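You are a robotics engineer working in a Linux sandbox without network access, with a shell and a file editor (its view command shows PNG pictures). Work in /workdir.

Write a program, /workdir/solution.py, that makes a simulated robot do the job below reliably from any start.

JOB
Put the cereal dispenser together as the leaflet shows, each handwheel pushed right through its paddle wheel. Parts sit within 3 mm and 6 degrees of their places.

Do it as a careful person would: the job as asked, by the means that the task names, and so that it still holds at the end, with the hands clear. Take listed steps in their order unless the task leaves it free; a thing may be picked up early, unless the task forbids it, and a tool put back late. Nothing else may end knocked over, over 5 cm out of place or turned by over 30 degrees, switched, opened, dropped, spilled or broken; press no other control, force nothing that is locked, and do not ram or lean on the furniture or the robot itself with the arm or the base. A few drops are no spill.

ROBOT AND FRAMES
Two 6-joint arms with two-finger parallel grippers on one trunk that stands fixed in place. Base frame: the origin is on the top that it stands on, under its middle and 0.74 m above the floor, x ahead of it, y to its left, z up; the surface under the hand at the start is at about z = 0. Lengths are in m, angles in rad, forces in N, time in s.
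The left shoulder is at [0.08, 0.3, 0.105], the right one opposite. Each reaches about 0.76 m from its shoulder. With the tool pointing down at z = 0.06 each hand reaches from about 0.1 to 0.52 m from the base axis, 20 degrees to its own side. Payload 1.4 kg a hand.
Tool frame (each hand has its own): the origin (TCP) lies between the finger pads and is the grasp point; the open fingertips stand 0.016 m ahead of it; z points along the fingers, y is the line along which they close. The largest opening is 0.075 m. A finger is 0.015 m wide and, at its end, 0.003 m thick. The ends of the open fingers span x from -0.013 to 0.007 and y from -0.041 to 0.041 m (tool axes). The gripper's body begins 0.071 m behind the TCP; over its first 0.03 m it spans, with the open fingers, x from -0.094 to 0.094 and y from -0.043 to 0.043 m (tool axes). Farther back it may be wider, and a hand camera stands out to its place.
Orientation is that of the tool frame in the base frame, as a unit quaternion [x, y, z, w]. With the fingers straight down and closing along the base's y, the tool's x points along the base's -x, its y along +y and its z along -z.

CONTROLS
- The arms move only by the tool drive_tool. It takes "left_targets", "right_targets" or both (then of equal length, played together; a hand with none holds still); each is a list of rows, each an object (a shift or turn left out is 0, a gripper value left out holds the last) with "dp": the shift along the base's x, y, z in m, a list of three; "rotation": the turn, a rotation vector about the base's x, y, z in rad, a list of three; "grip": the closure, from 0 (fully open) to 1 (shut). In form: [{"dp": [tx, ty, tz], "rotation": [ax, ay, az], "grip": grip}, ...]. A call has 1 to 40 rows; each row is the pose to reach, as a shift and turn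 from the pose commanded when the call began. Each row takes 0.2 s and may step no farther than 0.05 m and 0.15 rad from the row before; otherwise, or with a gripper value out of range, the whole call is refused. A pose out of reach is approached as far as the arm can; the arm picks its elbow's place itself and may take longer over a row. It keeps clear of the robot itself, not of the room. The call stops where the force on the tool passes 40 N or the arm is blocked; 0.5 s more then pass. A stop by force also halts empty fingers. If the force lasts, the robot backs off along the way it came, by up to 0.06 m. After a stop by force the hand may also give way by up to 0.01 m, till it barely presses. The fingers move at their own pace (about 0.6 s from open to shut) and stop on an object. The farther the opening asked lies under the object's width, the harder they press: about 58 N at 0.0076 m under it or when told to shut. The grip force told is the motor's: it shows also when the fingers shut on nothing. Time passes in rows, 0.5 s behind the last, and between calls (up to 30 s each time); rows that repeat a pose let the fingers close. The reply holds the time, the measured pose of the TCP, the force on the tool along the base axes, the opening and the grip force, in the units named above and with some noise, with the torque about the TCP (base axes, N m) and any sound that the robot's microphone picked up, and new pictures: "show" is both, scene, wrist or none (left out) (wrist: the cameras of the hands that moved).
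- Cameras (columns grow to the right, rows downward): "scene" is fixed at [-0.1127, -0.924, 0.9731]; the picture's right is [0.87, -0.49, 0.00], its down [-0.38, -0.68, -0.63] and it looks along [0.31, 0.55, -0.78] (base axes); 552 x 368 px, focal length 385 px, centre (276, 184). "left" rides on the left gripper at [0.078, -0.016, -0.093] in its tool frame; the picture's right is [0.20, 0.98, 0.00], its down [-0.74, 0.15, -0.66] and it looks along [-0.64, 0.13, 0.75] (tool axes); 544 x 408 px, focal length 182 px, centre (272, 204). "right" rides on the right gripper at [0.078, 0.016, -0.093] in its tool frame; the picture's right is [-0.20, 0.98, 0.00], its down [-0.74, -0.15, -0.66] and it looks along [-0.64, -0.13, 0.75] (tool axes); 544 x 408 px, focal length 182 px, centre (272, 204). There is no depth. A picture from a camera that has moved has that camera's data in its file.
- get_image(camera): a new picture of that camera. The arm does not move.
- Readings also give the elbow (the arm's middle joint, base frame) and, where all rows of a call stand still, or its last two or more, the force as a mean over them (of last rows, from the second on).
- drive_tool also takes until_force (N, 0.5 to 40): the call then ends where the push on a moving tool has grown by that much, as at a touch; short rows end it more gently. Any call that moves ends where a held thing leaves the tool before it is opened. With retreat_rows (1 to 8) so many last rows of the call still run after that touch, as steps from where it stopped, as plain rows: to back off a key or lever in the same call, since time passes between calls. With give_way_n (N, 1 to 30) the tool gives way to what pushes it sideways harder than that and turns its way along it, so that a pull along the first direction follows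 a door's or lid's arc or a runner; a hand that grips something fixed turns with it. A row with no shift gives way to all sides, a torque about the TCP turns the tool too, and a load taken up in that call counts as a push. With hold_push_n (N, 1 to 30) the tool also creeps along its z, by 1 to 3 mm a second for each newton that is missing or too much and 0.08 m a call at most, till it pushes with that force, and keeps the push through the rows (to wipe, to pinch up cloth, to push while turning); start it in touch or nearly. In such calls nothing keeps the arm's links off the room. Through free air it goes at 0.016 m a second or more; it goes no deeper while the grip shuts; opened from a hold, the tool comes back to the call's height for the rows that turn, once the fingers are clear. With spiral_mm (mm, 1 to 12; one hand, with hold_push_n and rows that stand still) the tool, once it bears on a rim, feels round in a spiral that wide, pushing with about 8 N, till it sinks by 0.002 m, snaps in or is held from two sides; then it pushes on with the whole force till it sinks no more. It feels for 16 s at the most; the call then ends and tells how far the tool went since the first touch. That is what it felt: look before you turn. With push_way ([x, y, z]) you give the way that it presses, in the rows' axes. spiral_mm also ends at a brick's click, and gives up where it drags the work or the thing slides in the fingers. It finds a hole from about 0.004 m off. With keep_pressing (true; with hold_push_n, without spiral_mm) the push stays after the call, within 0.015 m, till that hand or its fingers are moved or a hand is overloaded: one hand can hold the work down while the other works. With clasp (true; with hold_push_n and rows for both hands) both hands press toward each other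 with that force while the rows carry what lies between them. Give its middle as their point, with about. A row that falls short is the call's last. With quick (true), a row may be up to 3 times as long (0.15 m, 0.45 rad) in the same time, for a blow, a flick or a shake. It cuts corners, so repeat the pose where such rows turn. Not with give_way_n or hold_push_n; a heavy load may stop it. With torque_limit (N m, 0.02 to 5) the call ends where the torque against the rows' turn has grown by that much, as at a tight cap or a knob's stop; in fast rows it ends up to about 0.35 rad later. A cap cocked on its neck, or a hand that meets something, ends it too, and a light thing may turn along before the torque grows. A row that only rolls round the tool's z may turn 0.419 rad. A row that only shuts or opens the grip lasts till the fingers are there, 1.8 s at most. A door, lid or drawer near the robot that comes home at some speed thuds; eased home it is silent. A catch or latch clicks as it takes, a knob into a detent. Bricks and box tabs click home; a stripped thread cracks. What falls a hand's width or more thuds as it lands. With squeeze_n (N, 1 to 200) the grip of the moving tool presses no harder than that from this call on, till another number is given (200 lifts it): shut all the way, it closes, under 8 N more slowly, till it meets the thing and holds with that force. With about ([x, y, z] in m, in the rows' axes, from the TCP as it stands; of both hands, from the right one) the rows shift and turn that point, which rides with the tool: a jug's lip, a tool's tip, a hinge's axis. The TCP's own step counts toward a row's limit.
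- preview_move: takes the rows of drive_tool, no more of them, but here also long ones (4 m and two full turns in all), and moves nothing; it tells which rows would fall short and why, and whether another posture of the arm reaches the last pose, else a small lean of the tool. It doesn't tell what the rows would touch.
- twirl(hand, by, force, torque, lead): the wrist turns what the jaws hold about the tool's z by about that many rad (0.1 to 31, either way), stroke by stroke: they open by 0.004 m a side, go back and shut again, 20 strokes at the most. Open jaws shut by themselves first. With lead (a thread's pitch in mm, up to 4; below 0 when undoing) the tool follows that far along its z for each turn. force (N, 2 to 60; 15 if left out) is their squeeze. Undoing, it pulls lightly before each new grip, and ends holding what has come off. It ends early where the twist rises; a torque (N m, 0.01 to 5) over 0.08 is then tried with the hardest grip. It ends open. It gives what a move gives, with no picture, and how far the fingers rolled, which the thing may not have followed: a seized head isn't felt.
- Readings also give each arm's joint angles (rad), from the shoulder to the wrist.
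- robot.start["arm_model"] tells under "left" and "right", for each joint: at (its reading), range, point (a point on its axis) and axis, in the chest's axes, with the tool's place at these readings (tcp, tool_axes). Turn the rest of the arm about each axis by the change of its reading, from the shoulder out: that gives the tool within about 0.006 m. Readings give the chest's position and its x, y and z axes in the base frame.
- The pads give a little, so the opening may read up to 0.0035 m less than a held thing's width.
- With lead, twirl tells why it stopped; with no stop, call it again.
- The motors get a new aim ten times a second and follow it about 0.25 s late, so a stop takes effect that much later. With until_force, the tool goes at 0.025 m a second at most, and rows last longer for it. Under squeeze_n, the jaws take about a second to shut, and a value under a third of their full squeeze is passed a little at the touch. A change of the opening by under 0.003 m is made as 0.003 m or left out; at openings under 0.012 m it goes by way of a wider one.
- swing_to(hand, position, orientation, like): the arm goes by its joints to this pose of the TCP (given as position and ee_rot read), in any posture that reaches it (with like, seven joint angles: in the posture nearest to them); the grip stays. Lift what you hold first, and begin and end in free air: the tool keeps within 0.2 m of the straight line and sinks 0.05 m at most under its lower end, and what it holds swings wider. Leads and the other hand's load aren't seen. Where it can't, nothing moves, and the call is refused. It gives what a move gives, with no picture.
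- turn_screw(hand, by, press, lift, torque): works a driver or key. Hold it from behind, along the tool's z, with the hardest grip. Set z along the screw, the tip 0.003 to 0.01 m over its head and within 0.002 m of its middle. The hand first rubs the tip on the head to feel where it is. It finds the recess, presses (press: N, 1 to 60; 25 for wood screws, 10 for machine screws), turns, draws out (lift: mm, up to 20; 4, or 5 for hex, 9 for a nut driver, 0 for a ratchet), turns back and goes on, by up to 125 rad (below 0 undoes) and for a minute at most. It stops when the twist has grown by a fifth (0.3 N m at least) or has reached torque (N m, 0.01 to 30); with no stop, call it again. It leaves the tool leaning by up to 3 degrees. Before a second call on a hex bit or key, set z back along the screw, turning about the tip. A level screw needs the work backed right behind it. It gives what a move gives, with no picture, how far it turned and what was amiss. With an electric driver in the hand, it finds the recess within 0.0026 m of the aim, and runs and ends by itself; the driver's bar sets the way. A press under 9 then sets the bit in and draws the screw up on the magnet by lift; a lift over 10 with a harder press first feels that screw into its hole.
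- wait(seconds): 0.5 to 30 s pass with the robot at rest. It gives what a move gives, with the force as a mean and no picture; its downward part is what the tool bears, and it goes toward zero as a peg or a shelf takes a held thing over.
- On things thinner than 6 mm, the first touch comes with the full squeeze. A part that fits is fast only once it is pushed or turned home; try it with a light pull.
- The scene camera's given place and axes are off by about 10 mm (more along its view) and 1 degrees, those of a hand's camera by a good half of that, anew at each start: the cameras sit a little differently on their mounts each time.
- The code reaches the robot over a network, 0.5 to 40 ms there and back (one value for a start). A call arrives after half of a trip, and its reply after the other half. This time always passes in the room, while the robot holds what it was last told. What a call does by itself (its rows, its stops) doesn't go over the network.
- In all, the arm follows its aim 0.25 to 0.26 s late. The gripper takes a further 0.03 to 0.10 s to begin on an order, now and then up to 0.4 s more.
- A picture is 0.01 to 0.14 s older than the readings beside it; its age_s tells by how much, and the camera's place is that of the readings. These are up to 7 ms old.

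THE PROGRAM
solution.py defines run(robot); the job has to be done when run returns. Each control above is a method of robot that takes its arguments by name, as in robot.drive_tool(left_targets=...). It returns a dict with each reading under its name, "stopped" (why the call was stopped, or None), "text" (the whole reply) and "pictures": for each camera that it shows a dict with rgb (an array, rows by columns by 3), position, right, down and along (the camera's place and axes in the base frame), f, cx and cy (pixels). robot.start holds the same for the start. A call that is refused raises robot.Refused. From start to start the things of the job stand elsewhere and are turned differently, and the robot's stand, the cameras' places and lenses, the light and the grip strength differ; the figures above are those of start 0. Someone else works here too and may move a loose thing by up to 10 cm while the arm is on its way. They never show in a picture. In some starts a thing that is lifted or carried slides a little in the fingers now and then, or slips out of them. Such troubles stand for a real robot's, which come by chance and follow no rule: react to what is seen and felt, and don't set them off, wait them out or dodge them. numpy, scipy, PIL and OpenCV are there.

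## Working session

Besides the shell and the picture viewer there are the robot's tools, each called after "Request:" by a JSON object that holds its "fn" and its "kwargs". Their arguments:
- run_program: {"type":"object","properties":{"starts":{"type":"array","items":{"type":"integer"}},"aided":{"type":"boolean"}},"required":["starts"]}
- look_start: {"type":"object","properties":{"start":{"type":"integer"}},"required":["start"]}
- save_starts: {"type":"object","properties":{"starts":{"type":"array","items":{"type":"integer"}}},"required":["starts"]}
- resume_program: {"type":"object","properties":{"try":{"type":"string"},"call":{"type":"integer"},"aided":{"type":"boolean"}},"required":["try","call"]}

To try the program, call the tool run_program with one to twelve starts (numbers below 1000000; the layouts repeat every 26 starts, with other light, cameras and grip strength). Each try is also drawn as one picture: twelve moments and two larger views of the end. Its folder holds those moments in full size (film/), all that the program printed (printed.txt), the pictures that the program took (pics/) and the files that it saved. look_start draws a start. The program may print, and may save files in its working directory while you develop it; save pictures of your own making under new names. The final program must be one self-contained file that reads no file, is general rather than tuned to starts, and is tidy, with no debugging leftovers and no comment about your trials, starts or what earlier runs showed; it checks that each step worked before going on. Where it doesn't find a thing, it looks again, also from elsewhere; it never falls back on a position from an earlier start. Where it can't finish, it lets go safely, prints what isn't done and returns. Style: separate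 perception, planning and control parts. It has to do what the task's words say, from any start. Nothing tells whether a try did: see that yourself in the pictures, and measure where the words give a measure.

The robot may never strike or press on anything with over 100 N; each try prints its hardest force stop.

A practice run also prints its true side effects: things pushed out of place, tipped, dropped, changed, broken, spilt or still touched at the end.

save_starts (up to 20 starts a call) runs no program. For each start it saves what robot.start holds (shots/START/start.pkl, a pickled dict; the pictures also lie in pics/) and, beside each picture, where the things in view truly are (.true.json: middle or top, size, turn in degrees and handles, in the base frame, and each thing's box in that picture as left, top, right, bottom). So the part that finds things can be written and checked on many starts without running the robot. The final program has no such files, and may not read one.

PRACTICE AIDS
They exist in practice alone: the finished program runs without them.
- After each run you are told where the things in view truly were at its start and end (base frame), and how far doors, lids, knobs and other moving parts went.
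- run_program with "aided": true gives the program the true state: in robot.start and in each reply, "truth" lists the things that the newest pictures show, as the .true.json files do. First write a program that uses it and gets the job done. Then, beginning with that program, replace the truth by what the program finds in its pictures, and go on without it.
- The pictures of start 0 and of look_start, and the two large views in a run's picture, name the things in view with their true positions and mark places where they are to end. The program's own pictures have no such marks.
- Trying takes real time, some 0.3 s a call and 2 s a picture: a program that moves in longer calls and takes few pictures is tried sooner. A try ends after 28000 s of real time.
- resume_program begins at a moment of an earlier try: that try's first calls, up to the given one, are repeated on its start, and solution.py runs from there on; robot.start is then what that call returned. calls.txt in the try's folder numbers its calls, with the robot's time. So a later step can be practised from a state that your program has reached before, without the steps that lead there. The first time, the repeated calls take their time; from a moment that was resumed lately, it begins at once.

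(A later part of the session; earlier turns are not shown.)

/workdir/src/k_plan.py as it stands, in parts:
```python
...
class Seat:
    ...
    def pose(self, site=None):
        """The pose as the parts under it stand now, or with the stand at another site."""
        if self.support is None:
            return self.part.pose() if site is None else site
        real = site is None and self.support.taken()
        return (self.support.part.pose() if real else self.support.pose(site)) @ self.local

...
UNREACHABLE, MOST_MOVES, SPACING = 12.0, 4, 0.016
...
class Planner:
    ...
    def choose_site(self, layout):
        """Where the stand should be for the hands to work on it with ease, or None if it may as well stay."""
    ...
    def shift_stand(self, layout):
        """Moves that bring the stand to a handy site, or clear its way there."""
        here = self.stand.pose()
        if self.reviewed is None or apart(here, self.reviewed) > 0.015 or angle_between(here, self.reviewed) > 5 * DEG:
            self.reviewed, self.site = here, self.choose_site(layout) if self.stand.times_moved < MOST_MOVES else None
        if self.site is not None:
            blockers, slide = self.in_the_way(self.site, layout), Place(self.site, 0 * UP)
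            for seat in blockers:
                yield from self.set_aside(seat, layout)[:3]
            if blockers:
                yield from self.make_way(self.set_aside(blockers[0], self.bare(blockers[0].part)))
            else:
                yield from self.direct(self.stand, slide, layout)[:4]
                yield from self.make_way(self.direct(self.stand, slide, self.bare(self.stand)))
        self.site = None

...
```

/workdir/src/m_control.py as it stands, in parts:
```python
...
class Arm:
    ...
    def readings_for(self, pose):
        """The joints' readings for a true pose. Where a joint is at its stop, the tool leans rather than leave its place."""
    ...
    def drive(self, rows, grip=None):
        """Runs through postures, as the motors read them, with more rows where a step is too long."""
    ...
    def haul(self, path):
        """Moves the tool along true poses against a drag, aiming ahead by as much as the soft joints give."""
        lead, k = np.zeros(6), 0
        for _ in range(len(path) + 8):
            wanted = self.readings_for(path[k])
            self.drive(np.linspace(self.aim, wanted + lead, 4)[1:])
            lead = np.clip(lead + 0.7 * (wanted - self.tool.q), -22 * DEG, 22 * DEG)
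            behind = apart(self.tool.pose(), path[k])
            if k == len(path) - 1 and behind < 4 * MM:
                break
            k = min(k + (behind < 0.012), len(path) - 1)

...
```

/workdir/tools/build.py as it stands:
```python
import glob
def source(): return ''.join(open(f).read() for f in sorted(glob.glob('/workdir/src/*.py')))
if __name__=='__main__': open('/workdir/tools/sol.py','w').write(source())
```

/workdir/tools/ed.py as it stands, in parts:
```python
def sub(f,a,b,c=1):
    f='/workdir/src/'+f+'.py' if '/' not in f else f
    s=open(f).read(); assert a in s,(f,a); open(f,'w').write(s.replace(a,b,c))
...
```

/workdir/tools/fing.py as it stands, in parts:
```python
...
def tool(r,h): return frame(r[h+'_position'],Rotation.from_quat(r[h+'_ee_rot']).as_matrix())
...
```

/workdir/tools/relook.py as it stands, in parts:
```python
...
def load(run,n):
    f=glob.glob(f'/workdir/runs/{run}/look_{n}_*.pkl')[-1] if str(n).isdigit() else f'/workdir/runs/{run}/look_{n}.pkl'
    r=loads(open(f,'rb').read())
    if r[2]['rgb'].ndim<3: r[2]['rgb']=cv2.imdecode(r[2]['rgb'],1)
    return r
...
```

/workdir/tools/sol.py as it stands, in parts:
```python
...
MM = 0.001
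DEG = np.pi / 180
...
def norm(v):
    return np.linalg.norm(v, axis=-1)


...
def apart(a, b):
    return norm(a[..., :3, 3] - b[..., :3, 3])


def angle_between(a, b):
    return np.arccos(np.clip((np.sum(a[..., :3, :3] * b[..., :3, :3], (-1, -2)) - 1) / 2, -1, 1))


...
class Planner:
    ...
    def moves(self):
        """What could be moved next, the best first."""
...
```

```bash
cd /workdir; export OMP_NUM_THREADS=1 OPENBLAS_NUM_THREADS=1
X="CHECKPOINT" N=40 W=200 tools/lg 031_start13 35 64; python3 - <<'E'
import pickle,numpy as np
f=open('/workdir/runs/031_start13/moves.pkl','rb')
while True:
    try: n,kw,r=pickle.load(f)
    except EOFError: break
    if 40<=n<=62: print(n,np.round(r['right_position'],4),r['right_contact_force'],r['right_finger_gap'],np.round(np.array(r['right_joint angles'])*57.3,0))
E
cat runs/031_start13/printed.txt | tail -20 | cut -c1-250
```

```text
/workdir/runs/031_start13
 35 74 look left br 0.50/545
 35 74 DONE bridge T [-327.9 -69. 6. ] yaw 68 tilt 0 z [0.0, 0.012] bel [-1. 2. 1.] st [0.272, -0.201]
 35 74 MOVE stand right 0.1 [ 0.31 -0.2 ] [ -6. -6. 116. 59. 87. -18.] [ -6. -1. 111. 58. 87. -13.] plan 0s
 38 83 look right st 0.46/290
 40 87 look right st 0.48/585 !grli 0.07/87
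 41 93 glide err [-3.5 0.7 -0.3] [-0. 0.5 0.1] F [-0.8, 0.6, -0.2]
 42 96 glide err [-0.4 0.1 -0.7] [0. 0.1 0.1] F [-0.7, 0.6, -0.6]
 43 96 grip 0 -> 17.8
 44 98 glide err [-0. 0.4 -0. ] [ 0. 0. -0.1] F [-3.2, -0.4, 0.6]
 45 98 look right st 0.47/475 !grli 0.00/0
 57 112 glide err [-16.7 -0.8 -0.5] [-0.5 2.9 0.2] F [-15.0, -0.8, 7.9]
 58 112 look right st 0.49/437 !grli 0.00/0
 60 115 grip 30 -> 29.9
 61 119 glide err [5. 0.8 0.1] [ 0. -1.1 0. ] F [-1.1, -0.4, -1.3]
 62 119 LOST green lid right [ 407. -561. 16.] T [377.8 49.3 16. ] yaw -33 tilt 0 z [0.0, 0.032] bel [ 1. -0. 1.] st [0.273, -0.2]
 62 119 look right st 0.50/497 !grli 0.06/92
 62 119 DONE stand T [ 0. -0. 65.] yaw 0 tilt 0 z [0.0, 0.13] bel [ 0. -0. 2.] st [0.273, -0.2]
 64 123 FOUND green lid right [ 406. -562. 16.] T [377.8 49.3 16. ] yaw -33 tilt 0 z [0.0, 0.032] bel [ 1. -1. 1.] st [0.273, -0.2]
 64 123 look right +grli 0.70/132
 64 123 MOVE stand right 0.1 [ 0.31 -0.2 ] [ -6. -5. 116. 59. 86. -18.] [ -6. -1. 111. 58. 87. -13.] plan 0s
41 [ 0.2969 -0.3253  0.0896] [-0.8, 0.6, -0.2] 0.0453 [ -4.  -5.   0. 117.  61.  88. -17.]
42 [ 0.3    -0.3259  0.0892] [-0.7, 0.6, -0.6] 0.0453 [ -4.  -5.   0. 116.  60.  88. -18.]
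43 [ 0.3004 -0.3264  0.0892] [-1.0, -0.2, -0.2] 0.0178 [ -4.  -5.   0. 116.  60.  88. -17.]
44 [ 0.3004 -0.326   0.0892] [-3.2, -0.4, 0.6] 0.0178 [ -4.  -5.   0. 116.  60.  88. -17.]
46 [ 0.3005 -0.3261  0.0891] [-6.9, 0.3, 1.0] 0.0178 [ -4.  -5.   0. 116.  60.  89. -17.]
47 [ 0.3011 -0.3259  0.0895] [-9.4, -0.4, 0.6] 0.0178 [ -4.  -3.   0. 115.  61.  89. -17.]
48 [ 0.3014 -0.3264  0.0893] [-12.7, -0.5, -0.5] 0.0178 [ -4.  -2.   0. 114.  62.  89. -16.]
49 [ 0.3019 -0.3257  0.0894] [-12.8, -1.9, 0.2] 0.0178 [ -4.  -1.   0. 113.  63.  89. -16.]
50 [ 0.3024 -0.3268  0.0896] [-11.9, -2.2, 0.2] 0.018 [ -4.  -1.   0. 113.  63.  90. -15.]
51 [ 0.3028 -0.3266  0.0896] [-12.7, -3.2, 1.1] 0.018 [ -4.  -1.   0. 113.  63.  90. -15.]
52 [ 0.3033 -0.3264  0.0895] [-11.5, -2.8, 2.7] 0.0183 [ -4.  -1.   0. 113.  63.  90. -14.]
53 [ 0.3038 -0.3262  0.0894] [-13.5, -4.1, 3.4] 0.0185 [ -4.  -1.   0. 113.  63.  90. -14.]
54 [ 0.3041 -0.3261  0.0894] [-14.3, -3.2, 4.5] 0.0185 [ -4.  -1.   0. 113.  63.  90. -14.]
55 [ 0.3044 -0.326   0.0894] [-13.2, -3.3, 5.3] 0.0187 [ -4.  -1.   0. 113.  62.  90. -13.]
56 [ 0.3047 -0.326   0.0894] [-13.2, -3.3, 6.7] 0.0187 [ -4.  -1.   0. 113.  62.  90. -13.]
57 [ 0.3059 -0.3255  0.0891] [-15.0, -0.8, 7.9] 0.0189 [ -4.  -1.   0. 113.  62.  90. -12.]
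59 [ 0.3022 -0.3259  0.0896] [0.1, 0.1, -0.6] 0.018 [ -3.  -1.   0. 113.  63.  90. -15.]
60 [ 0.3021 -0.3245  0.0895] [-1.4, -0.7, 0.1] 0.0299 [ -3.  -1.   0. 113.  63.  90. -13.]
61 [ 0.3067 -0.3238  0.1562] [-1.1, -0.4, -1.3] 0.0299 [ -3.  -1.   0.  98.  77.  90. -13.]
The dispenser is put together.
```

```bash
cd /workdir; export OMP_NUM_THREADS=1 OPENBLAS_NUM_THREADS=1
for d in runs/030_* runs/031_* runs/02[5-9]_*; do [ -f $d/log.txt ] && grep -A14 "MOVE stand" $d/log.txt | grep -E "MOVE stand|glide err|DONE stand" | awk -v d=$d '/MOVE stand/{n=$1; t=$7" "$8" "$9; c=0} /glide/{c++; if(c>=3 && $1-n>11) print d, n, $1-n, t, $5,$6,$7,$8,$9,$10,$11,$12,$13,$14,$15,$16,$17}' ; done | cut -c1-170 | head -50
```

```text
runs/030_start0 17 19 [ 0.31 -0.34] [-3.9 0.2 -0.5] [ 0.6 1.4 -0.8] F [-8.6, 9.7, -0.5]  
runs/030_start0 17 23 [ 0.31 -0.34] [ 2.4 -0.2 -0.5] [ 0. -0.4 0.1] F [0.5, 0.0, 0.7] 
runs/030_start11 58 21 [ 0.31 -0.2 [-3. 3.3 -1.5] [0.3 0.9 0.2] F [-12.5, -9.5, -3.2]   
runs/030_start11 58 25 [ 0.31 -0.2 [ 2. 0.3 -0.9] [ 0. -0.4 -0.2] F [0.2, 0.8, -1.1] 
runs/030_start2 73 26 [ 0.28 -0.12] [ 1.2 2.8 -2.2] [0.6 0.3 0.7] F [-9.2, -7.3, -9.5]  
runs/030_start2 73 30 [ 0.28 -0.12] [ 2.5 1.2 -0.6] [ 0.2 -0.4 0.2] F [-0.7, -0.2, -0.3] 
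runs/030_start20 35 23 [ 0.33 -0.24] [-5.8 2.3 -1.2] [0.3 1.8 0. ] F [-6.7, -4.6, -1.0]  
runs/030_start20 35 27 [ 0.33 -0.24] [ 3.7 -0.4 -0.3] [-0.1 -0.5 -0.2] F [-1.4, -1.0, -1.7]  
runs/030_start25 19 22 [ 0.33 -0.3 [ 0. -1. -1.2] [ 0.1 0.6 -0.1] F [-19.8, 1.2, 0.4] 
runs/030_start25 19 27 [ 0.33 -0.3 [ 2.1 0.1 -2.7] [ 0.1 -0.4 -0.1] F [-1.0, -0.6, -1.0] 
runs/030_start7 74 27 [ 0.28 -0.18] [-9.1 -3.6 -1.1] [ 0.1 -2.8 -3.5] F [-10.7, -7.9, -3.7]  
runs/030_start7 74 31 [ 0.28 -0.18] [0.3 0. 0.1] [-0. -0. 0.] F [-0.5, -1.0, -0.9]   
runs/030_start7 200 22 [ 0.31 -0.2 [-11.5 2.4 -1.9] [0. 0.8 3.5] F [-20.0, 6.3, 2.1]   
runs/030_start7 200 26 [ 0.31 -0.2 [ 2.7 0.5 -0.9] [-0.3 -0.1 -0.1] F [0.8, 0.1, 0.4]  
runs/031_start10 32 20 [ 0.31 -0.3 [-2.7 -2.2 -1.6] [-0.6 0.9 4. ] F [-19.6, -2.2, 0.0]  
runs/031_start10 32 24 [ 0.31 -0.3 [ 2. -0.2 1.1] [ 0. -0.1 -0.4] F [1.7, -0.1, 1.5] 
runs/031_start13 35 22 [ 0.31 -0.2 [-16.7 -0.8 -0.5] [-0.5 2.9 0.2] F [-15.0, -0.8, 7.9]   
runs/031_start13 35 26 [ 0.31 -0.2 [5. 0.8 0.1] [ 0. -1.1 0. ] F [-1.1, -0.4, -1.3] 
runs/031_start13 64 21 [ 0.31 -0.2 [-15.7 0.5 -0.2] [-0. 2.7 -0.3] F [-19.0, 1.8, 7.3]   
runs/031_start13 64 25 [ 0.31 -0.2 [ 5.6 0.5 -0.3] [ 0. -1.2 -0.1] F [-0.3, 0.6, -0.5] 
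runs/031_start13 92 20 [ 0.31 -0.2 [-14.6 0.6 -0.2] [-0.1 3.5 -0. ] F [-18.7, -0.1, 6.8]  
runs/031_start13 92 24 [ 0.31 -0.2 [ 4.3 0.2 -1.6] [-0.2 -0.7 -0. ] F [-1.3, 0.0, -2.5] 
runs/031_start13 119 20 [ 0.31 -0.2 [-15. 0.7 0.5] [-0.2 3.6 0.9] F [-19.0, 1.1, 7.1]   
runs/031_start13 119 24 [ 0.31 -0.2 [ 4.4 -0.5 -1.9] [-0. -0.7 -0. ] F [-0.1, 1.2, -1.3] 
runs/031_start16 76 24 [ 0.3 -0.3] [11.9 -1.5 -2.1] [-0.9 -2.5 0.8] F [-8.0, -1.8, -10.4]   
runs/031_start16 76 28 [ 0.3 -0.3] [ 1.1 0.1 -0.3] [-0.1 -0.4 0. ] F [0.0, 0.4, -1.0] 
runs/031_start25 19 21 [ 0.33 -0.3 [-2.9 -0.5 -1. ] [ 0.2 1.2 -0.7] F [-18.0, 2.1, -0.5] 
runs/031_start25 19 25 [ 0.33 -0.3 [ 2.8 1.4 -1.8] [ 0.1 -0.7 0. ] F [-1.1, 0.2, -0.7]
runs/031_start5 77 19 [ 0.34 -0.34] [ 1.3 -0.6 -1.4] [-0.4 0. 2.4] F [-15.2, 14.9, 0.2]  
runs/031_start5 77 23 [ 0.34 -0.34] [ 2. -1.2 -0.5] [-0. -0.2 -0.1] F [1.8, -2.6, 1.1]  
runs/031_start7 37 27 [ 0.28 -0.18] [ 5.9 1.2 -1.4] [-0.1 -1.2 0.1] F [-11.7, -7.6, -5.9]  
runs/031_start7 37 31 [ 0.28 -0.18] [1.7 1.8 0.8] [ 0.4 -0.5 0.2] F [-0.1, -1.3, -1.4]  
runs/031_start9 36 24 [ 0.34 -0.34] [-11.1 7.8 -2.7] [-0.3 -0.9 1. ] F [-17.3, 14.3, -1.0]  
runs/031_start9 36 28 [ 0.34 -0.34] [ 0.8 0.7 -1.5] [0.1 0. 0.1] F [-0.8, 0.2, -0.6]  
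runs/025_start22 39 13 [ 0.3 -0.18] [-53.8 -8.1 7. ] [-2.4 13.2 -5.2] F [-12.1, -1.6, -3.6]  
runs/025_start22 39 15 [ 0.3 -0.18] [-42.8 -6.5 6.8] [-2.8 11.4 -3.6] F [-8.4, 0.2, -3.0]   
runs/026_start22 39 28 [ 0.3 -0.18] [ 4. -1.7 -1.2] [-0.7 -0.8 0.4] F [-10.0, -2.2, -3.3]  
runs/026_start22 39 32 [ 0.3 -0.18] [ 1. 0.8 -1.9] [ 0.3 -0.3 0.1] F [-2.3, -1.3, -2.3] 
runs/027_start0 17 21 [ 0.3 -0.34] [-3.7 1.2 -0.2] [ 0.6 1.3 -0.6] F [-4.6, 10.8, 0.6]  
runs/027_start0 17 25 [ 0.3 -0.34] [ 3.2 0.2 -0.6] [ 0. -0.6 0. ] F [-0.3, 0.4, -1.8]
runs/027_start11 57 28 [ 0.32 -0.18] [-74.3 -16.2 -0.4] [ 0.1 2.1 -0.3] F [-8.8, -3.6, -12.2]  
runs/027_start11 57 32 [ 0.32 -0.18] [2.2 2. 1.3] [ 0.5 -0.2 -0.1] F [-0.4, -0.9, -1.0]  
runs/027_start11 90 23 [ 0.3 -0.18] [10.8 5.2 -3.5] [ 1. -1.7 -0.4] F [-16.0, -1.3, -1.8]  
runs/027_start11 90 27 [ 0.3 -0.18] [ 3.5 0.6 -0.4] [ 0.1 -0.6 -0.1] F [0.0, 0.5, -1.3] 
runs/027_start14 56 23 [ 0.32 -0.3 [-3.9 3.6 -1.4] [ 0.3 -0.6 0. ] F [-20.6, 3.4, 4.2] 
runs/027_start14 56 27 [ 0.32 -0.3 [ 2.5 -0.5 -1.6] [-0.1 -0.2 0. ] F [-0.5, 1.0, -1.1] 
runs/027_start2 67 24 [ 0.28 -0.16] [ 3.3 3.1 -1.7] [ 0.4 -0.7 -0.8] F [-11.2, -17.3, -0.9] 
runs/027_start2 67 28 [ 0.28 -0.16] [ 1.9 2.2 -3.9] [0.1 0.3 0.2] F [1.4, 0.1, -0.6]  
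runs/027_start20 17 22 [ 0.29 -0.34] [-4.9 -1.3 -0.6] [-0.2 1.3 0.2] F [-9.0, 14.8, 1.1]   
runs/027_start20 17 26 [ 0.29 -0.34] [ 1.9 -0.8 -1.4] [-0.3 -0.3 0.2] F [0.0, 0.0, -1.7]  
```

```bash
cd /workdir; export OMP_NUM_THREADS=1 OPENBLAS_NUM_THREADS=1
python3 - <<'E'
import pickle,numpy as np
f=open('/workdir/runs/031_start13/moves.pkl','rb')
tot=np.zeros(6)
while True:
    try: n,kw,r=pickle.load(f)
    except EOFError: break
    if 73<=n<=88:
        t=kw['right_targets'][-1]; tot+=np.r_[t['dp'],t['rotation']]
        print(n,np.round(r['right_position'],4),r['right_contact_force'],r['right_torque'],r['right_finger_gap'],np.round(np.array(r['right_joint angles'])*57.3,0),np.round(tot*[1000,1000,1000,57,57,57]))
E
cat src/c_arm.py | head -60
```

```text
74 [ 0.3011 -0.326   0.0895] [-6.7, -0.6, -1.0] [-0.05, -0.54, 0.08] 0.0178 [ -4.  -5.   0. 117.  59.  88. -16.] [ 5. -1. -0.  0. -0. -1.]
75 [ 0.3015 -0.326   0.0897] [-10.4, 0.6, 0.0] [-0.33, -0.72, 0.47] 0.0178 [ -4.  -4.   0. 116.  61.  89. -16.] [15. -0. -0. -0. -0. -3.]
76 [ 0.3017 -0.3263  0.0901] [-11.5, -0.8, -0.4] [-0.25, -0.71, 0.81] 0.0178 [ -4.  -2.   0. 114.  62.  89. -16.] [27.  0. -0.  0. -1. -6.]
77 [ 0.3021 -0.3262  0.0901] [-12.6, -1.6, 0.5] [-0.15, -0.64, 1.06] 0.0178 [ -4.  -2.   0. 114.  62.  89. -16.] [38.  1.  0.  0. -3. -7.]
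78 [ 0.3027 -0.3262  0.09  ] [-13.0, -0.8, 1.5] [-0.19, -0.65, 1.31] 0.018 [ -4.  -2.   0. 114.  62.  89. -15.] [49.  1.  1.  1. -6. -9.]
79 [ 0.3031 -0.3261  0.09  ] [-14.6, -1.4, 1.2] [-0.22, -0.46, 1.5] 0.018 [ -4.  -2.   0. 114.  62.  89. -15.] [ 59.   2.   2.   1.  -8. -11.]
80 [ 0.3035 -0.3261  0.09  ] [-14.6, -0.3, 2.9] [-0.17, -0.38, 1.63] 0.018 [ -4.  -2.   0. 114.  62.  89. -14.] [ 69.   2.   4.   2. -11. -12.]
81 [ 0.3039 -0.3258  0.0899] [-13.9, -1.8, 4.6] [-0.17, -0.22, 1.65] 0.0183 [ -4.  -2.   0. 114.  62.  90. -14.] [ 79.   2.   6.   2. -13. -13.]
82 [ 0.3045 -0.3256  0.0899] [-15.4, -1.6, 4.7] [-0.08, -0.31, 1.63] 0.0185 [ -4.  -2.   0. 114.  62.  90. -13.] [ 88.   2.   9.   3. -15. -13.]
83 [ 0.305  -0.3254  0.0899] [-15.8, -0.6, 6.3] [-0.3, -0.17, 1.65] 0.0185 [ -4.  -2.   0. 113.  62.  90. -13.] [ 96.   2.  12.   3. -18. -13.]
84 [ 0.3054 -0.3252  0.0897] [-17.0, 0.6, 6.3] [-0.35, -0.14, 1.6] 0.0185 [ -4.  -2.   0. 113.  62.  90. -12.] [105.   2.  15.   3. -20. -13.]
85 [ 0.3069 -0.3247  0.0897] [-19.0, 1.8, 7.3] [-0.65, 0.19, 1.44] 0.0187 [ -4.  -1.   0. 113.  61.  90. -12.] [118.   2.  18.   3. -22. -13.]
87 [ 0.3037 -0.3248  0.0901] [-0.8, 1.2, 0.1] [-0.44, 0.24, 0.46] 0.018 [ -4.  -2.   0. 113.  62.  90. -13.] [ 6.  1. -0. -1.  2. -5.]
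88 [ 0.3038 -0.324   0.0901] [-0.6, 0.3, -0.4] [-0.04, 0.08, 0.13] 0.0299 [ -4.  -2.   0. 113.  62.  90. -12.] [ 6.  1. -0. -1.  2. -5.]


# ======================================================================================
# The arms' geometry
# ======================================================================================

SIDES = {"right": 1, "left": -1}
LOWER = np.array([-2.583, -1.535, 0.035, -1.535, 0.035, -2.059])
UPPER = np.array([3.019, 2.059, 3.054, 1.535, 3.106, 2.059])
UPPER_ARM, FOREARM, WRIST_DROP = 0.264, np.array([0.245, 0.0, 0.06]), 0.074
WRIST_TO_TOOL = np.array([-0.044, 0.0, -0.1662])
FINGERS_DOWN = np.diag([-1.0, 1.0, -1.0])
WIDEST = 0.075

FINGER_BALLS = np.array([  # x, distance outside the pad, z, radius
    (3.5, 1.5, 13.5, 2.5), (-3, 1.5, 13.5, 2.5), (-9, 2, 8, 3), (3, 2.5, 3, 3.5), (-16, 3, -2, 4),
    (1, 4.5, -12, 5.5), (-25, 4.5, -12, 5.5), (-2, 8, -29, 9), (-21, 8, -29, 9), (-40, 8, -31, 9),
    (-6, 12, -54, 13), (-32, 12, -54, 13), (-58, 12, -56, 13), (-82, 12, -67, 13)]) * MM
BODY_BALLS = np.array(  # x, y toward the camera's side, z, radius
    [(x, y, -84, 16) for x in (-8, -44, -80) for y in (-33, 0, 33)]
    + [(-44, 0, -115, 33), (-44, 0, -145, 33), (5, 5, -121, 11), (32, 9, -116, 11), (58, 13, -110, 11),
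       (87, 17, -103, 22)]) * MM
LINK_RADII = np.array([38, 36, 36, 44, 36, 34, 34, 34, 38, 40, 36]) * MM
FINGER_COUNT = 2 * len(FINGER_BALLS)


def arm_root(hand):
    return np.array([0.06, -0.3 * SIDES[hand], 0.105])


def arm_chain(hand, q):
    """A point on each joint's axis, the axes, and the tool's pose."""
    s, q = SIDES[hand], np.moveaxis(q, -1, 0)
    turn = rot_z(s * q[0])
    shoulder = arm_root(hand) + 0.02 * turn[..., 0]
    elbow = shoulder + UPPER_ARM * (turn @ rot_y(q[1]))[..., 2]
    wrist = elbow + turn @ rot_y(q[1] + q[2] - np.pi / 2) @ FOREARM
    pitched = turn @ rot_y(q[1] + q[2] + q[3] - np.pi)
    knuckle = wrist - WRIST_DROP * pitched[..., 2]
    rolled = pitched @ rot_x(-s * (q[4] - np.pi / 2)) @ rot_z(-s * q[5])
    points = np.stack([shoulder - 0.02 * turn[..., 0], shoulder, elbow, wrist, knuckle, knuckle], -2)
    axes = np.stack([s * turn[..., 2]] + 3 * [turn[..., 1]] + [-s * pitched[..., 0], -s * rolled[..., 2]], -2)
    return points, axes, frame(knuckle + rolled @ WRIST_TO_TOOL, rolled @ FINGERS_DOWN)


def tool_pose(hand, q):
    return arm_chain(hand, q)[2]


def jacobian(hand, q, pose):
    """The twist of a pose that rides on the tool, in its own axes, for a turn of each joint."""
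    points, axes, _ = arm_chain(hand, q)
    return np.r_[(np.cross(axes, pose[:3, 3] - points) @ pose[:3, :3]).T, (axes @ pose[:3, :3]).T]


def joints_for(hand, pose):
    """Joint angles for a tool pose, with the elbow up; the elbow is straight beyond the arm's length."""
    s, rolled = SIDES[hand], pose[..., :3, :3] @ FINGERS_DOWN
    x, y, z = np.moveaxis(pose[..., :3, 3] - rolled @ WRIST_TO_TOOL - arm_root(hand), -1, 0)
    heading = np.arctan2(y, x)
```

```bash
cd /workdir; export OMP_NUM_THREADS=1 OPENBLAS_NUM_THREADS=1
python3 - <<'E'
exec(open('/workdir/tools/ed.py').read())
sub('m_control.py','''        for _ in range(len(path) + 8):
            wanted = self.readings_for(path[k])
            self.drive(np.linspace(self.aim, wanted + lead, 4)[1:])
            lead = np.clip(lead + 0.7 * (wanted - self.tool.q), -22 * DEG, 22 * DEG)
            behind = apart(self.tool.pose(), path[k])
            if k == len(path) - 1 and behind < 4 * MM:
                break
''','''        for _ in range(len(path) + 14):
            wanted = self.readings_for(path[k])
            self.drive(np.linspace(self.aim, wanted + lead, 4)[1:])
            lead = np.clip(lead + 0.8 * (wanted - self.tool.q), -30 * DEG, 30 * DEG)
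            behind = apart(self.tool.pose(), path[k])
            if (k == len(path) - 1 and behind < 5 * MM) or norm(self.reply[self.hand + "_contact_force"]) > 30:
                break
''')
sub('k_plan.py','''        if self.reviewed is None or apart(here, self.reviewed) > 0.015 or angle_between(here, self.reviewed) > 5 * DEG:
            self.reviewed, self.site = here, self.choose_site(layout) if self.stand.times_moved < MOST_MOVES else None
''','''        if self.stand.times_moved >= MOST_MOVES:
            self.site = None
        elif self.reviewed is None or apart(here, self.reviewed) > 0.015 or angle_between(here, self.reviewed) > 5 * DEG:
            self.reviewed, self.site = here, self.choose_site(layout)
''')
E
python3 tools/build.py; cp -r src old/src042; cat tools/ed.py
```

```text
def sub(f,a,b,c=1):
    f='/workdir/src/'+f+'.py' if '/' not in f else f
    s=open(f).read(); assert a in s,(f,a); open(f,'w').write(s.replace(a,b,c))
def cut(f,a,b,new):
    """replace from the start of a up to (not including) b"""
    f='/workdir/src/'+f+'.py'; s=open(f).read(); i=s.index(a); j=s.index(b,i+1) if b else len(s); open(f,'w').write(s[:i]+new+s[j:])
Traceback (most recent call last):
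  File "<stdin>", line 2, in <module>
  File "<string>", line 3, in sub
FileNotFoundError: [Errno 2] No such file or directory: '/workdir/src/m_control.py.py'
```

```bash
cd /workdir; export OMP_NUM_THREADS=1 OPENBLAS_NUM_THREADS=1
python3 - <<'E'
exec(open('/workdir/tools/ed.py').read())
sub('m_control','''        for _ in range(len(path) + 8):
            wanted = self.readings_for(path[k])
            self.drive(np.linspace(self.aim, wanted + lead, 4)[1:])
            lead = np.clip(lead + 0.7 * (wanted - self.tool.q), -22 * DEG, 22 * DEG)
            behind = apart(self.tool.pose(), path[k])
            if k == len(path) - 1 and behind < 4 * MM:
                break
''','''        for _ in range(len(path) + 14):
            wanted = self.readings_for(path[k])
            self.drive(np.linspace(self.aim, wanted + lead, 4)[1:])
            lead = np.clip(lead + 0.8 * (wanted - self.tool.q), -30 * DEG, 30 * DEG)
            behind = apart(self.tool.pose(), path[k])
            if (k == len(path) - 1 and behind < 5 * MM) or norm(self.reply[self.hand + "_contact_force"]) > 30:
                break
''')
sub('k_plan','''        if self.reviewed is None or apart(here, self.reviewed) > 0.015 or angle_between(here, self.reviewed) > 5 * DEG:
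            self.reviewed, self.site = here, self.choose_site(layout) if self.stand.times_moved < MOST_MOVES else None
''','''        if self.stand.times_moved >= MOST_MOVES:
            self.site = None
        elif self.reviewed is None or apart(here, self.reviewed) > 0.015 or angle_between(here, self.reviewed) > 5 * DEG:
            self.reviewed, self.site = here, self.choose_site(layout)
''')
E
python3 tools/build.py; rm -rf old/src042; cp -r src old/src042
```

```text
(no output)
```

Request:
{"fn": "run_program", "kwargs": {"starts": [13,24,25,1,3,6], "aided": true}}

```text
start 13: the program ran to its end; ended at 950 s after 470 calls; force stops 0; side effects: none; picture: runs/042_start13/film.png
truly, at the start (base frame, m): dispenser stand middle [0.272, -0.201, 0.065], turned -77.0 degrees; crumb tray middle [0.195, -0.693, 0.01], turned 15.0 degrees; dispenser bridge middle [0.312, 0.284, 0.006], turned 0.0 degrees; dispenser chute middle [0.192, -0.001, 0.033], turned -91.0 degrees; paddle wheel middle [0.114, 0.021, 0.019], turned -63.0 degrees; orange handwheel middle [0.217, 0.162, 0.017], turned -90.0 degrees; cereal hopper middle [0.33, 0.021, 0.065], turned -99.0 degrees; orange hopper lid middle [0.337, 0.154, 0.016], turned -98.0 degrees; dispenser chute middle [0.167, -0.409, 0.033], turned -102.0 degrees; paddle wheel middle [0.192, -0.501, 0.019], turned -101.0 degrees; green handwheel middle [0.217, -0.562, 0.017], turned -90.0 degrees; cereal hopper middle [0.334, -0.431, 0.065], turned -90.0 degrees; green hopper lid middle [0.406, -0.557, 0.016], turned -110.0 degrees; dispenser leaflet middle [0.599, 0.208, 0.133], turned -87.0 degrees
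truly, at the end (base frame, m): dispenser stand middle [0.303, -0.198, 0.065], turned -79.0 degrees; crumb tray middle [0.304, -0.198, 0.026], turned 101.0 degrees; dispenser bridge middle [0.303, -0.197, 0.116], turned -79.0 degrees; dispenser chute middle [0.292, -0.138, 0.139], turned -79.0 degrees; paddle wheel middle [0.292, -0.138, 0.157], turned -79.0 degrees; orange handwheel middle [0.282, -0.14, 0.157], turned -81.0 degrees; cereal hopper middle [0.293, -0.138, 0.231], turned -79.0 degrees; orange hopper lid middle [0.293, -0.138, 0.305], turned -79.0 degrees; dispenser chute middle [0.315, -0.257, 0.139], turned -79.0 degrees; paddle wheel middle [0.316, -0.257, 0.157], turned -79.0 degrees; green handwheel middle [0.304, -0.259, 0.157], turned -78.0 degrees; cereal hopper middle [0.315, -0.257, 0.231], turned -79.0 degrees; green hopper lid middle [0.316, -0.257, 0.305], turned -79.0 degrees
The dispenser is put together.

start 24: the program ran to its end; ended at 957 s after 466 calls; force stops 0; side effects: none; picture: runs/042_start24/film.png
truly, at the start (base frame, m): dispenser stand middle [0.28, -0.201, 0.065], turned -84.0 degrees; crumb tray middle [0.181, -0.677, 0.01], turned -19.0 degrees; dispenser bridge middle [0.313, 0.282, 0.006], turned -5.0 degrees; dispenser chute middle [0.149, -0.043, 0.033], turned -86.0 degrees; paddle wheel middle [0.204, 0.096, 0.019], turned -75.0 degrees; orange handwheel middle [0.217, 0.162, 0.017], turned -90.0 degrees; cereal hopper middle [0.323, 0.011, 0.065], turned -92.0 degrees; orange hopper lid middle [0.37, 0.163, 0.016], turned -96.0 degrees; dispenser chute middle [0.146, -0.433, 0.033], turned -113.0 degrees; paddle wheel middle [0.23, -0.407, 0.019], turned -91.0 degrees;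 green handwheel middle [0.217, -0.562, 0.017], turned -90.0 degrees; cereal hopper middle [0.345, -0.415, 0.065], turned -83.0 degrees; green hopper lid middle [0.403, -0.547, 0.016], turned -94.0 degrees; dispenser leaflet middle [0.581, 0.11, 0.133], turned -87.0 degrees
truly, at the end (base frame, m): dispenser stand middle [0.28, -0.201, 0.065], turned -84.0 degrees; crumb tray middle [0.281, -0.202, 0.026], turned 96.0 degrees; dispenser bridge middle [0.281, -0.201, 0.116], turned 96.0 degrees; dispenser chute middle [0.275, -0.141, 0.139], turned -83.0 degrees; paddle wheel middle [0.275, -0.141, 0.157], turned -83.0 degrees; orange handwheel middle [0.264, -0.142, 0.157], turned -85.0 degrees; cereal hopper middle [0.275, -0.141, 0.231], turned -173.0 degrees; orange hopper lid middle [0.275, -0.141, 0.305], turned -83.0 degrees; dispenser chute middle [0.287, -0.261, 0.139], turned -84.0 degrees; paddle wheel middle [0.286, -0.26, 0.157], turned -84.0 degrees; green handwheel middle [0.275, -0.261, 0.157], turned -85.0 degrees; cereal hopper middle [0.287, -0.26, 0.231], turned -83.0 degrees; green hopper lid middle [0.287, -0.26, 0.305], turned -83.0 degrees
The dispenser is put together.

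start 25: the program ran to its end; ended at 976 s after 455 calls; force stops 1, the hardest at 40 N; side effects: none; picture: runs/042_start25/film.png
truly, at the start (base frame, m): dispenser stand middle [0.278, -0.298, 0.065], turned -80.0 degrees; crumb tray middle [0.226, -0.789, 0.01], turned 25.0 degrees; dispenser bridge middle [0.313, 0.207, 0.006], turned -10.0 degrees; dispenser chute middle [0.193, -0.093, 0.033], turned -123.0 degrees; paddle wheel middle [0.201, -0.001, 0.019], turned -100.0 degrees; orange handwheel middle [0.217, 0.062, 0.017], turned -90.0 degrees; cereal hopper middle [0.359, -0.078, 0.065], turned -99.0 degrees; orange hopper lid middle [0.353, 0.071, 0.016], turned -95.0 degrees; dispenser chute middle [0.146, -0.367, 0.033], turned -87.0 degrees; paddle wheel middle [0.13, -0.58, 0.019], turned -54.0 degrees; green handwheel middle [0.217, -0.662, 0.017], turned -90.0 degrees; cereal hopper middle [0.319, -0.521, 0.065], turned -96.0 degrees; green hopper lid middle [0.417, -0.656, 0.016], turned -115.0 degrees; dispenser leaflet middle [0.613, 0.073, 0.133], turned -90.0 degrees; card deck middle [0.585, 0.62, 0.01], turned -83.0 degrees
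truly, at the end (base frame, m): dispenser stand middle [0.311, -0.319, 0.065], turned -86.0 degrees; crumb tray middle [0.31, -0.319, 0.026], turned -86.0 degrees; dispenser bridge middle [0.312, -0.319, 0.116], turned 94.0 degrees; dispenser chute middle [0.306, -0.259, 0.139], turned -86.0 degrees; paddle wheel middle [0.306, -0.26, 0.157], turned -85.0 degrees; orange handwheel middle [0.295, -0.261, 0.157], turned -87.0 degrees; cereal hopper middle [0.307, -0.26, 0.231], turned -85.0 degrees; orange hopper lid middle [0.307, -0.26, 0.305], turned -175.0 degrees; dispenser chute middle [0.317, -0.38, 0.139], turned -86.0 degrees; paddle wheel middle [0.317, -0.38, 0.157], turned 95.0 degrees; green handwheel middle [0.306, -0.38, 0.157], turned -86.0 degrees; cereal hopper middle [0.317, -0.38, 0.231], turned -86.0 degrees; green hopper lid middle [0.317, -0.379, 0.305], turned -86.0 degrees
The dispenser is put together.

start 1: the program ran to its end; ended at 2386 s after 807 calls; force stops 0; side effects: none; picture: runs/042_start1/film.png
truly, at the start (base frame, m): dispenser stand middle [0.255, -0.199, 0.065], turned -81.0 degrees; crumb tray middle [0.265, -0.661, 0.01], turned -3.0 degrees; dispenser bridge middle [0.281, 0.29, 0.006], turned -19.0 degrees; dispenser chute middle [0.133, 0.01, 0.033], turned -100.0 degrees; paddle wheel middle [0.296, 0.053, 0.019], turned -99.0 degrees; orange handwheel middle [0.217, 0.162, 0.017], turned -90.0 degrees; cereal hopper middle [0.394, 0.025, 0.065], turned -87.0 degrees; orange hopper lid middle [0.33, 0.142, 0.016], turned -90.0 degrees; dispenser chute middle [0.166, -0.41, 0.033], turned -77.0 degrees; paddle wheel middle [0.135, -0.484, 0.019], turned -95.0 degrees; green handwheel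 middle [0.217, -0.562, 0.017], turned -90.0 degrees; cereal hopper middle [0.431, -0.319, 0.065], turned -114.0 degrees; green hopper lid middle [0.403, -0.465, 0.016], turned -101.0 degrees; dispenser leaflet middle [0.584, 0.126, 0.133], turned -93.0 degrees
truly, at the end (base frame, m): dispenser stand middle [0.258, -0.131, 0.065], turned -83.0 degrees; crumb tray middle [0.265, -0.661, 0.01], turned -3.0 degrees; dispenser bridge middle [0.281, 0.29, 0.006], turned -19.0 degrees; dispenser chute middle [0.133, 0.01, 0.033], turned -100.0 degrees; paddle wheel middle [0.296, 0.053, 0.019], turned -99.0 degrees; orange handwheel middle [0.217, 0.162, 0.017], turned -90.0 degrees; cereal hopper middle [0.394, 0.025, 0.065], turned -87.0 degrees; orange hopper lid middle [0.33, 0.142, 0.016], turned -90.0 degrees; dispenser chute middle [0.166, -0.41, 0.033], turned -77.0 degrees; paddle wheel middle [0.135, -0.484, 0.019], turned -95.0 degrees; green handwheel middle [0.217, -0.562, 0.017], turned -90.0 degrees; cereal hopper middle [0.431, -0.319, 0.065], turned -114.0 degrees; green hopper lid middle [0.403, -0.465, 0.016], turned -101.0 degrees
Not done, or not in its place: tray, bridge, chute, chute, paddle wheel, paddle wheel, orange handwheel, green handwheel, hopper, hopper, orange lid, green lid.

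start 3: the program ran to its end; ended at 1118 s after 542 calls; force stops 0; side effects: none; picture: runs/042_start3/film.png
truly, at the start (base frame, m): dispenser stand middle [0.245, -0.199, 0.065], turned -84.0 degrees; crumb tray middle [0.213, -0.707, 0.01], turned -16.0 degrees; dispenser bridge middle [0.293, 0.285, 0.006], turned -1.0 degrees; dispenser chute middle [0.171, 0.019, 0.033], turned -92.0 degrees; paddle wheel middle [0.118, 0.1, 0.019], turned -106.0 degrees; orange handwheel middle [0.217, 0.162, 0.017], turned -90.0 degrees; cereal hopper middle [0.421, -0.112, 0.065], turned -66.0 degrees; orange hopper lid middle [0.382, 0.129, 0.016], turned -81.0 degrees; dispenser chute middle [0.265, -0.412, 0.033], turned -84.0 degrees; paddle wheel middle [0.13, -0.415, 0.019], turned -66.0 degrees; green handwheel middle [0.217, -0.562, 0.017], turned -90.0 degrees; cereal hopper middle [0.399, -0.417, 0.065], turned -70.0 degrees; green hopper lid middle [0.357, -0.573, 0.016], turned -92.0 degrees; dispenser leaflet middle [0.571, 0.184, 0.133], turned -91.0 degrees
truly, at the end (base frame, m): dispenser stand middle [0.26, -0.163, 0.065], turned -82.0 degrees; crumb tray middle [0.26, -0.163, 0.026], turned 99.0 degrees; dispenser bridge middle [0.26, -0.163, 0.116], turned -81.0 degrees; dispenser chute middle [0.252, -0.104, 0.139], turned -80.0 degrees; paddle wheel middle [0.251, -0.103, 0.157], turned 100.0 degrees; orange handwheel middle [0.239, -0.105, 0.157], turned -86.0 degrees; cereal hopper middle [0.252, -0.103, 0.231], turned -80.0 degrees; orange hopper lid middle [0.252, -0.102, 0.305], turned -170.0 degrees; dispenser chute middle [0.269, -0.223, 0.139], turned -80.0 degrees; paddle wheel middle [0.269, -0.222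, 0.157], turned -80.0 degrees; green handwheel middle [0.259, -0.224, 0.157], turned -81.0 degrees; cereal hopper middle [0.27, -0.222, 0.231], turned -80.0 degrees; green hopper lid middle [0.27, -0.221, 0.305], turned 10.0 degrees
The dispenser is put together.

start 6: the program ran to its end; ended at 965 s after 475 calls; force stops 0; side effects: none; picture: runs/042_start6/film.png
truly, at the start (base frame, m): dispenser stand middle [0.269, -0.302, 0.065], turned -99.0 degrees; crumb tray middle [0.278, -0.786, 0.01], turned -23.0 degrees; dispenser bridge middle [0.252, 0.188, 0.006], turned -10.0 degrees; dispenser chute middle [0.155, -0.1, 0.033], turned -77.0 degrees; paddle wheel middle [0.147, -0.007, 0.019], turned -87.0 degrees; orange handwheel middle [0.217, 0.062, 0.017], turned -90.0 degrees; cereal hopper middle [0.321, -0.075, 0.065], turned -87.0 degrees; orange hopper lid middle [0.349, 0.054, 0.016], turned -95.0 degrees; dispenser chute middle [0.147, -0.534, 0.033], turned -90.0 degrees; paddle wheel middle [0.117, -0.611, 0.019], turned -75.0 degrees; green handwheel middle [0.217, -0.662, 0.017], turned -90.0 degrees; cereal hopper middle [0.426, -0.489, 0.065], turned -85.0 degrees; green hopper lid middle [0.352, -0.635, 0.016], turned -80.0 degrees; dispenser leaflet middle [0.602, -0.021, 0.133], turned -89.0 degrees; card deck middle [0.585, 0.62, 0.01], turned -83.0 degrees
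truly, at the end (base frame, m): dispenser stand middle [0.325, -0.241, 0.065], turned -97.0 degrees; crumb tray middle [0.325, -0.24, 0.026], turned -97.0 degrees; dispenser bridge middle [0.326, -0.242, 0.116], turned 83.0 degrees; dispenser chute middle [0.334, -0.182, 0.139], turned -96.0 degrees; paddle wheel middle [0.333, -0.182, 0.157], turned -96.0 degrees; orange handwheel middle [0.323, -0.18, 0.157], turned -101.0 degrees; cereal hopper middle [0.334, -0.182, 0.231], turned -96.0 degrees; orange hopper lid middle [0.335, -0.183, 0.305], turned -96.0 degrees; dispenser chute middle [0.318, -0.301, 0.139], turned -96.0 degrees; paddle wheel middle [0.318, -0.301, 0.157], turned 84.0 degrees; green handwheel middle [0.307, -0.3, 0.157], turned -95.0 degrees; cereal hopper middle [0.319, -0.301, 0.231], turned -95.0 degrees; green hopper lid middle [0.319, -0.3, 0.305], turned -6.0 degrees
The dispenser is put together.
```

```bash
cd /workdir; tools/sm 042
```

```text
== 042_start1 807  2386 
 st>R pw>R 
  !55 the paddle wheel is not where it was x69
  !804 too many attempts have failed
  END tr530.3/9.00 br435.8/9.00 ch178.1/9.00 ch263.2/9.00 pawh191.3/9.00 pawh349.5/9.00 orha274.3/9.00 grha397.6/9.00 ho239.6/9.00 ho267.4/9.00 orli367.9/9.00 grli421.7/9.00
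Not done, or not in its place: tray, bridge, chute, chute, paddle wheel, paddle wheel, orange handwheel, green handwheel, hopper, hopper, orange lid, green lid.
== 042_start13 470   950 
 oh>L br>L st>R trR brR chR chR pw>R pwR pwR ohL ghR hoR hoR olR glR FIN
  END tr1.0 br1.0 ch1.2 ch0.5 pawh1.2 pawh1.6 orha1.1 grha0.5 ho1.8 ho0.5 orli1.8 grli1.6
The dispenser is put together.
== 042_start24 466   956 
 trR ch>R br>L 
  !69 the bridge is not where it was
  br>L brR chR chR pwR ho>R pwR ohL ghR hoR hoR olR glR FIN
  END tr1.4 br1.0 ch1.3 ch0.8 pawh1.3 pawh0.7 orha0.6 grha1.3 ho1.3 ho1.0 orli1.3 grli1.0
The dispenser is put together.
== 042_start25 455   976 
 st>R trR br>L brR 
  !105 the right arm stopped in row 19 (right hand): the force on the tool passed its limit at 40 N (the re
  brR chR chR pwR pwR ohL ghR hoR hoR olR glR FIN
  END tr1.0 br1.0 ch0.8 ch2.1 pawh1.2 pawh2.1 orha2.0 grha1.1 ho0.9 ho2.1 orli0.9 grli1.8
The dispenser is put together.
== 042_start3 542  1118 
 ho>R st>R trR brL chL chR pwR pwR ohL gh>R ghR hoR 
  !376 the hopper does not go in
  hoR hoR ol>L olR glR FIN
  END tr0.0 br0.0 ch0.6 ch0.9 pawh0.9 pawh0.8 orha2.5 grha0.8 ho0.6 ho1.7 orli1.6 grli2.2
The dispenser is put together.
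== 042_start6 475   965 
 ho>R st>R trR 
  !74 the right arm stopped in row 6 (right hand): the held thing left the tool; the commanded pose is now
  trR br>L brR chR chR pw>R pwR pwR ohL ghR hoR hoR olR glR FIN
  END tr1.0 br1.4 ch1.7 ch0.6 pawh0.9 pawh0.6 orha0.9 grha0.9 ho1.7 ho1.4 orli3.1 grli1.4
The dispenser is put together.
```

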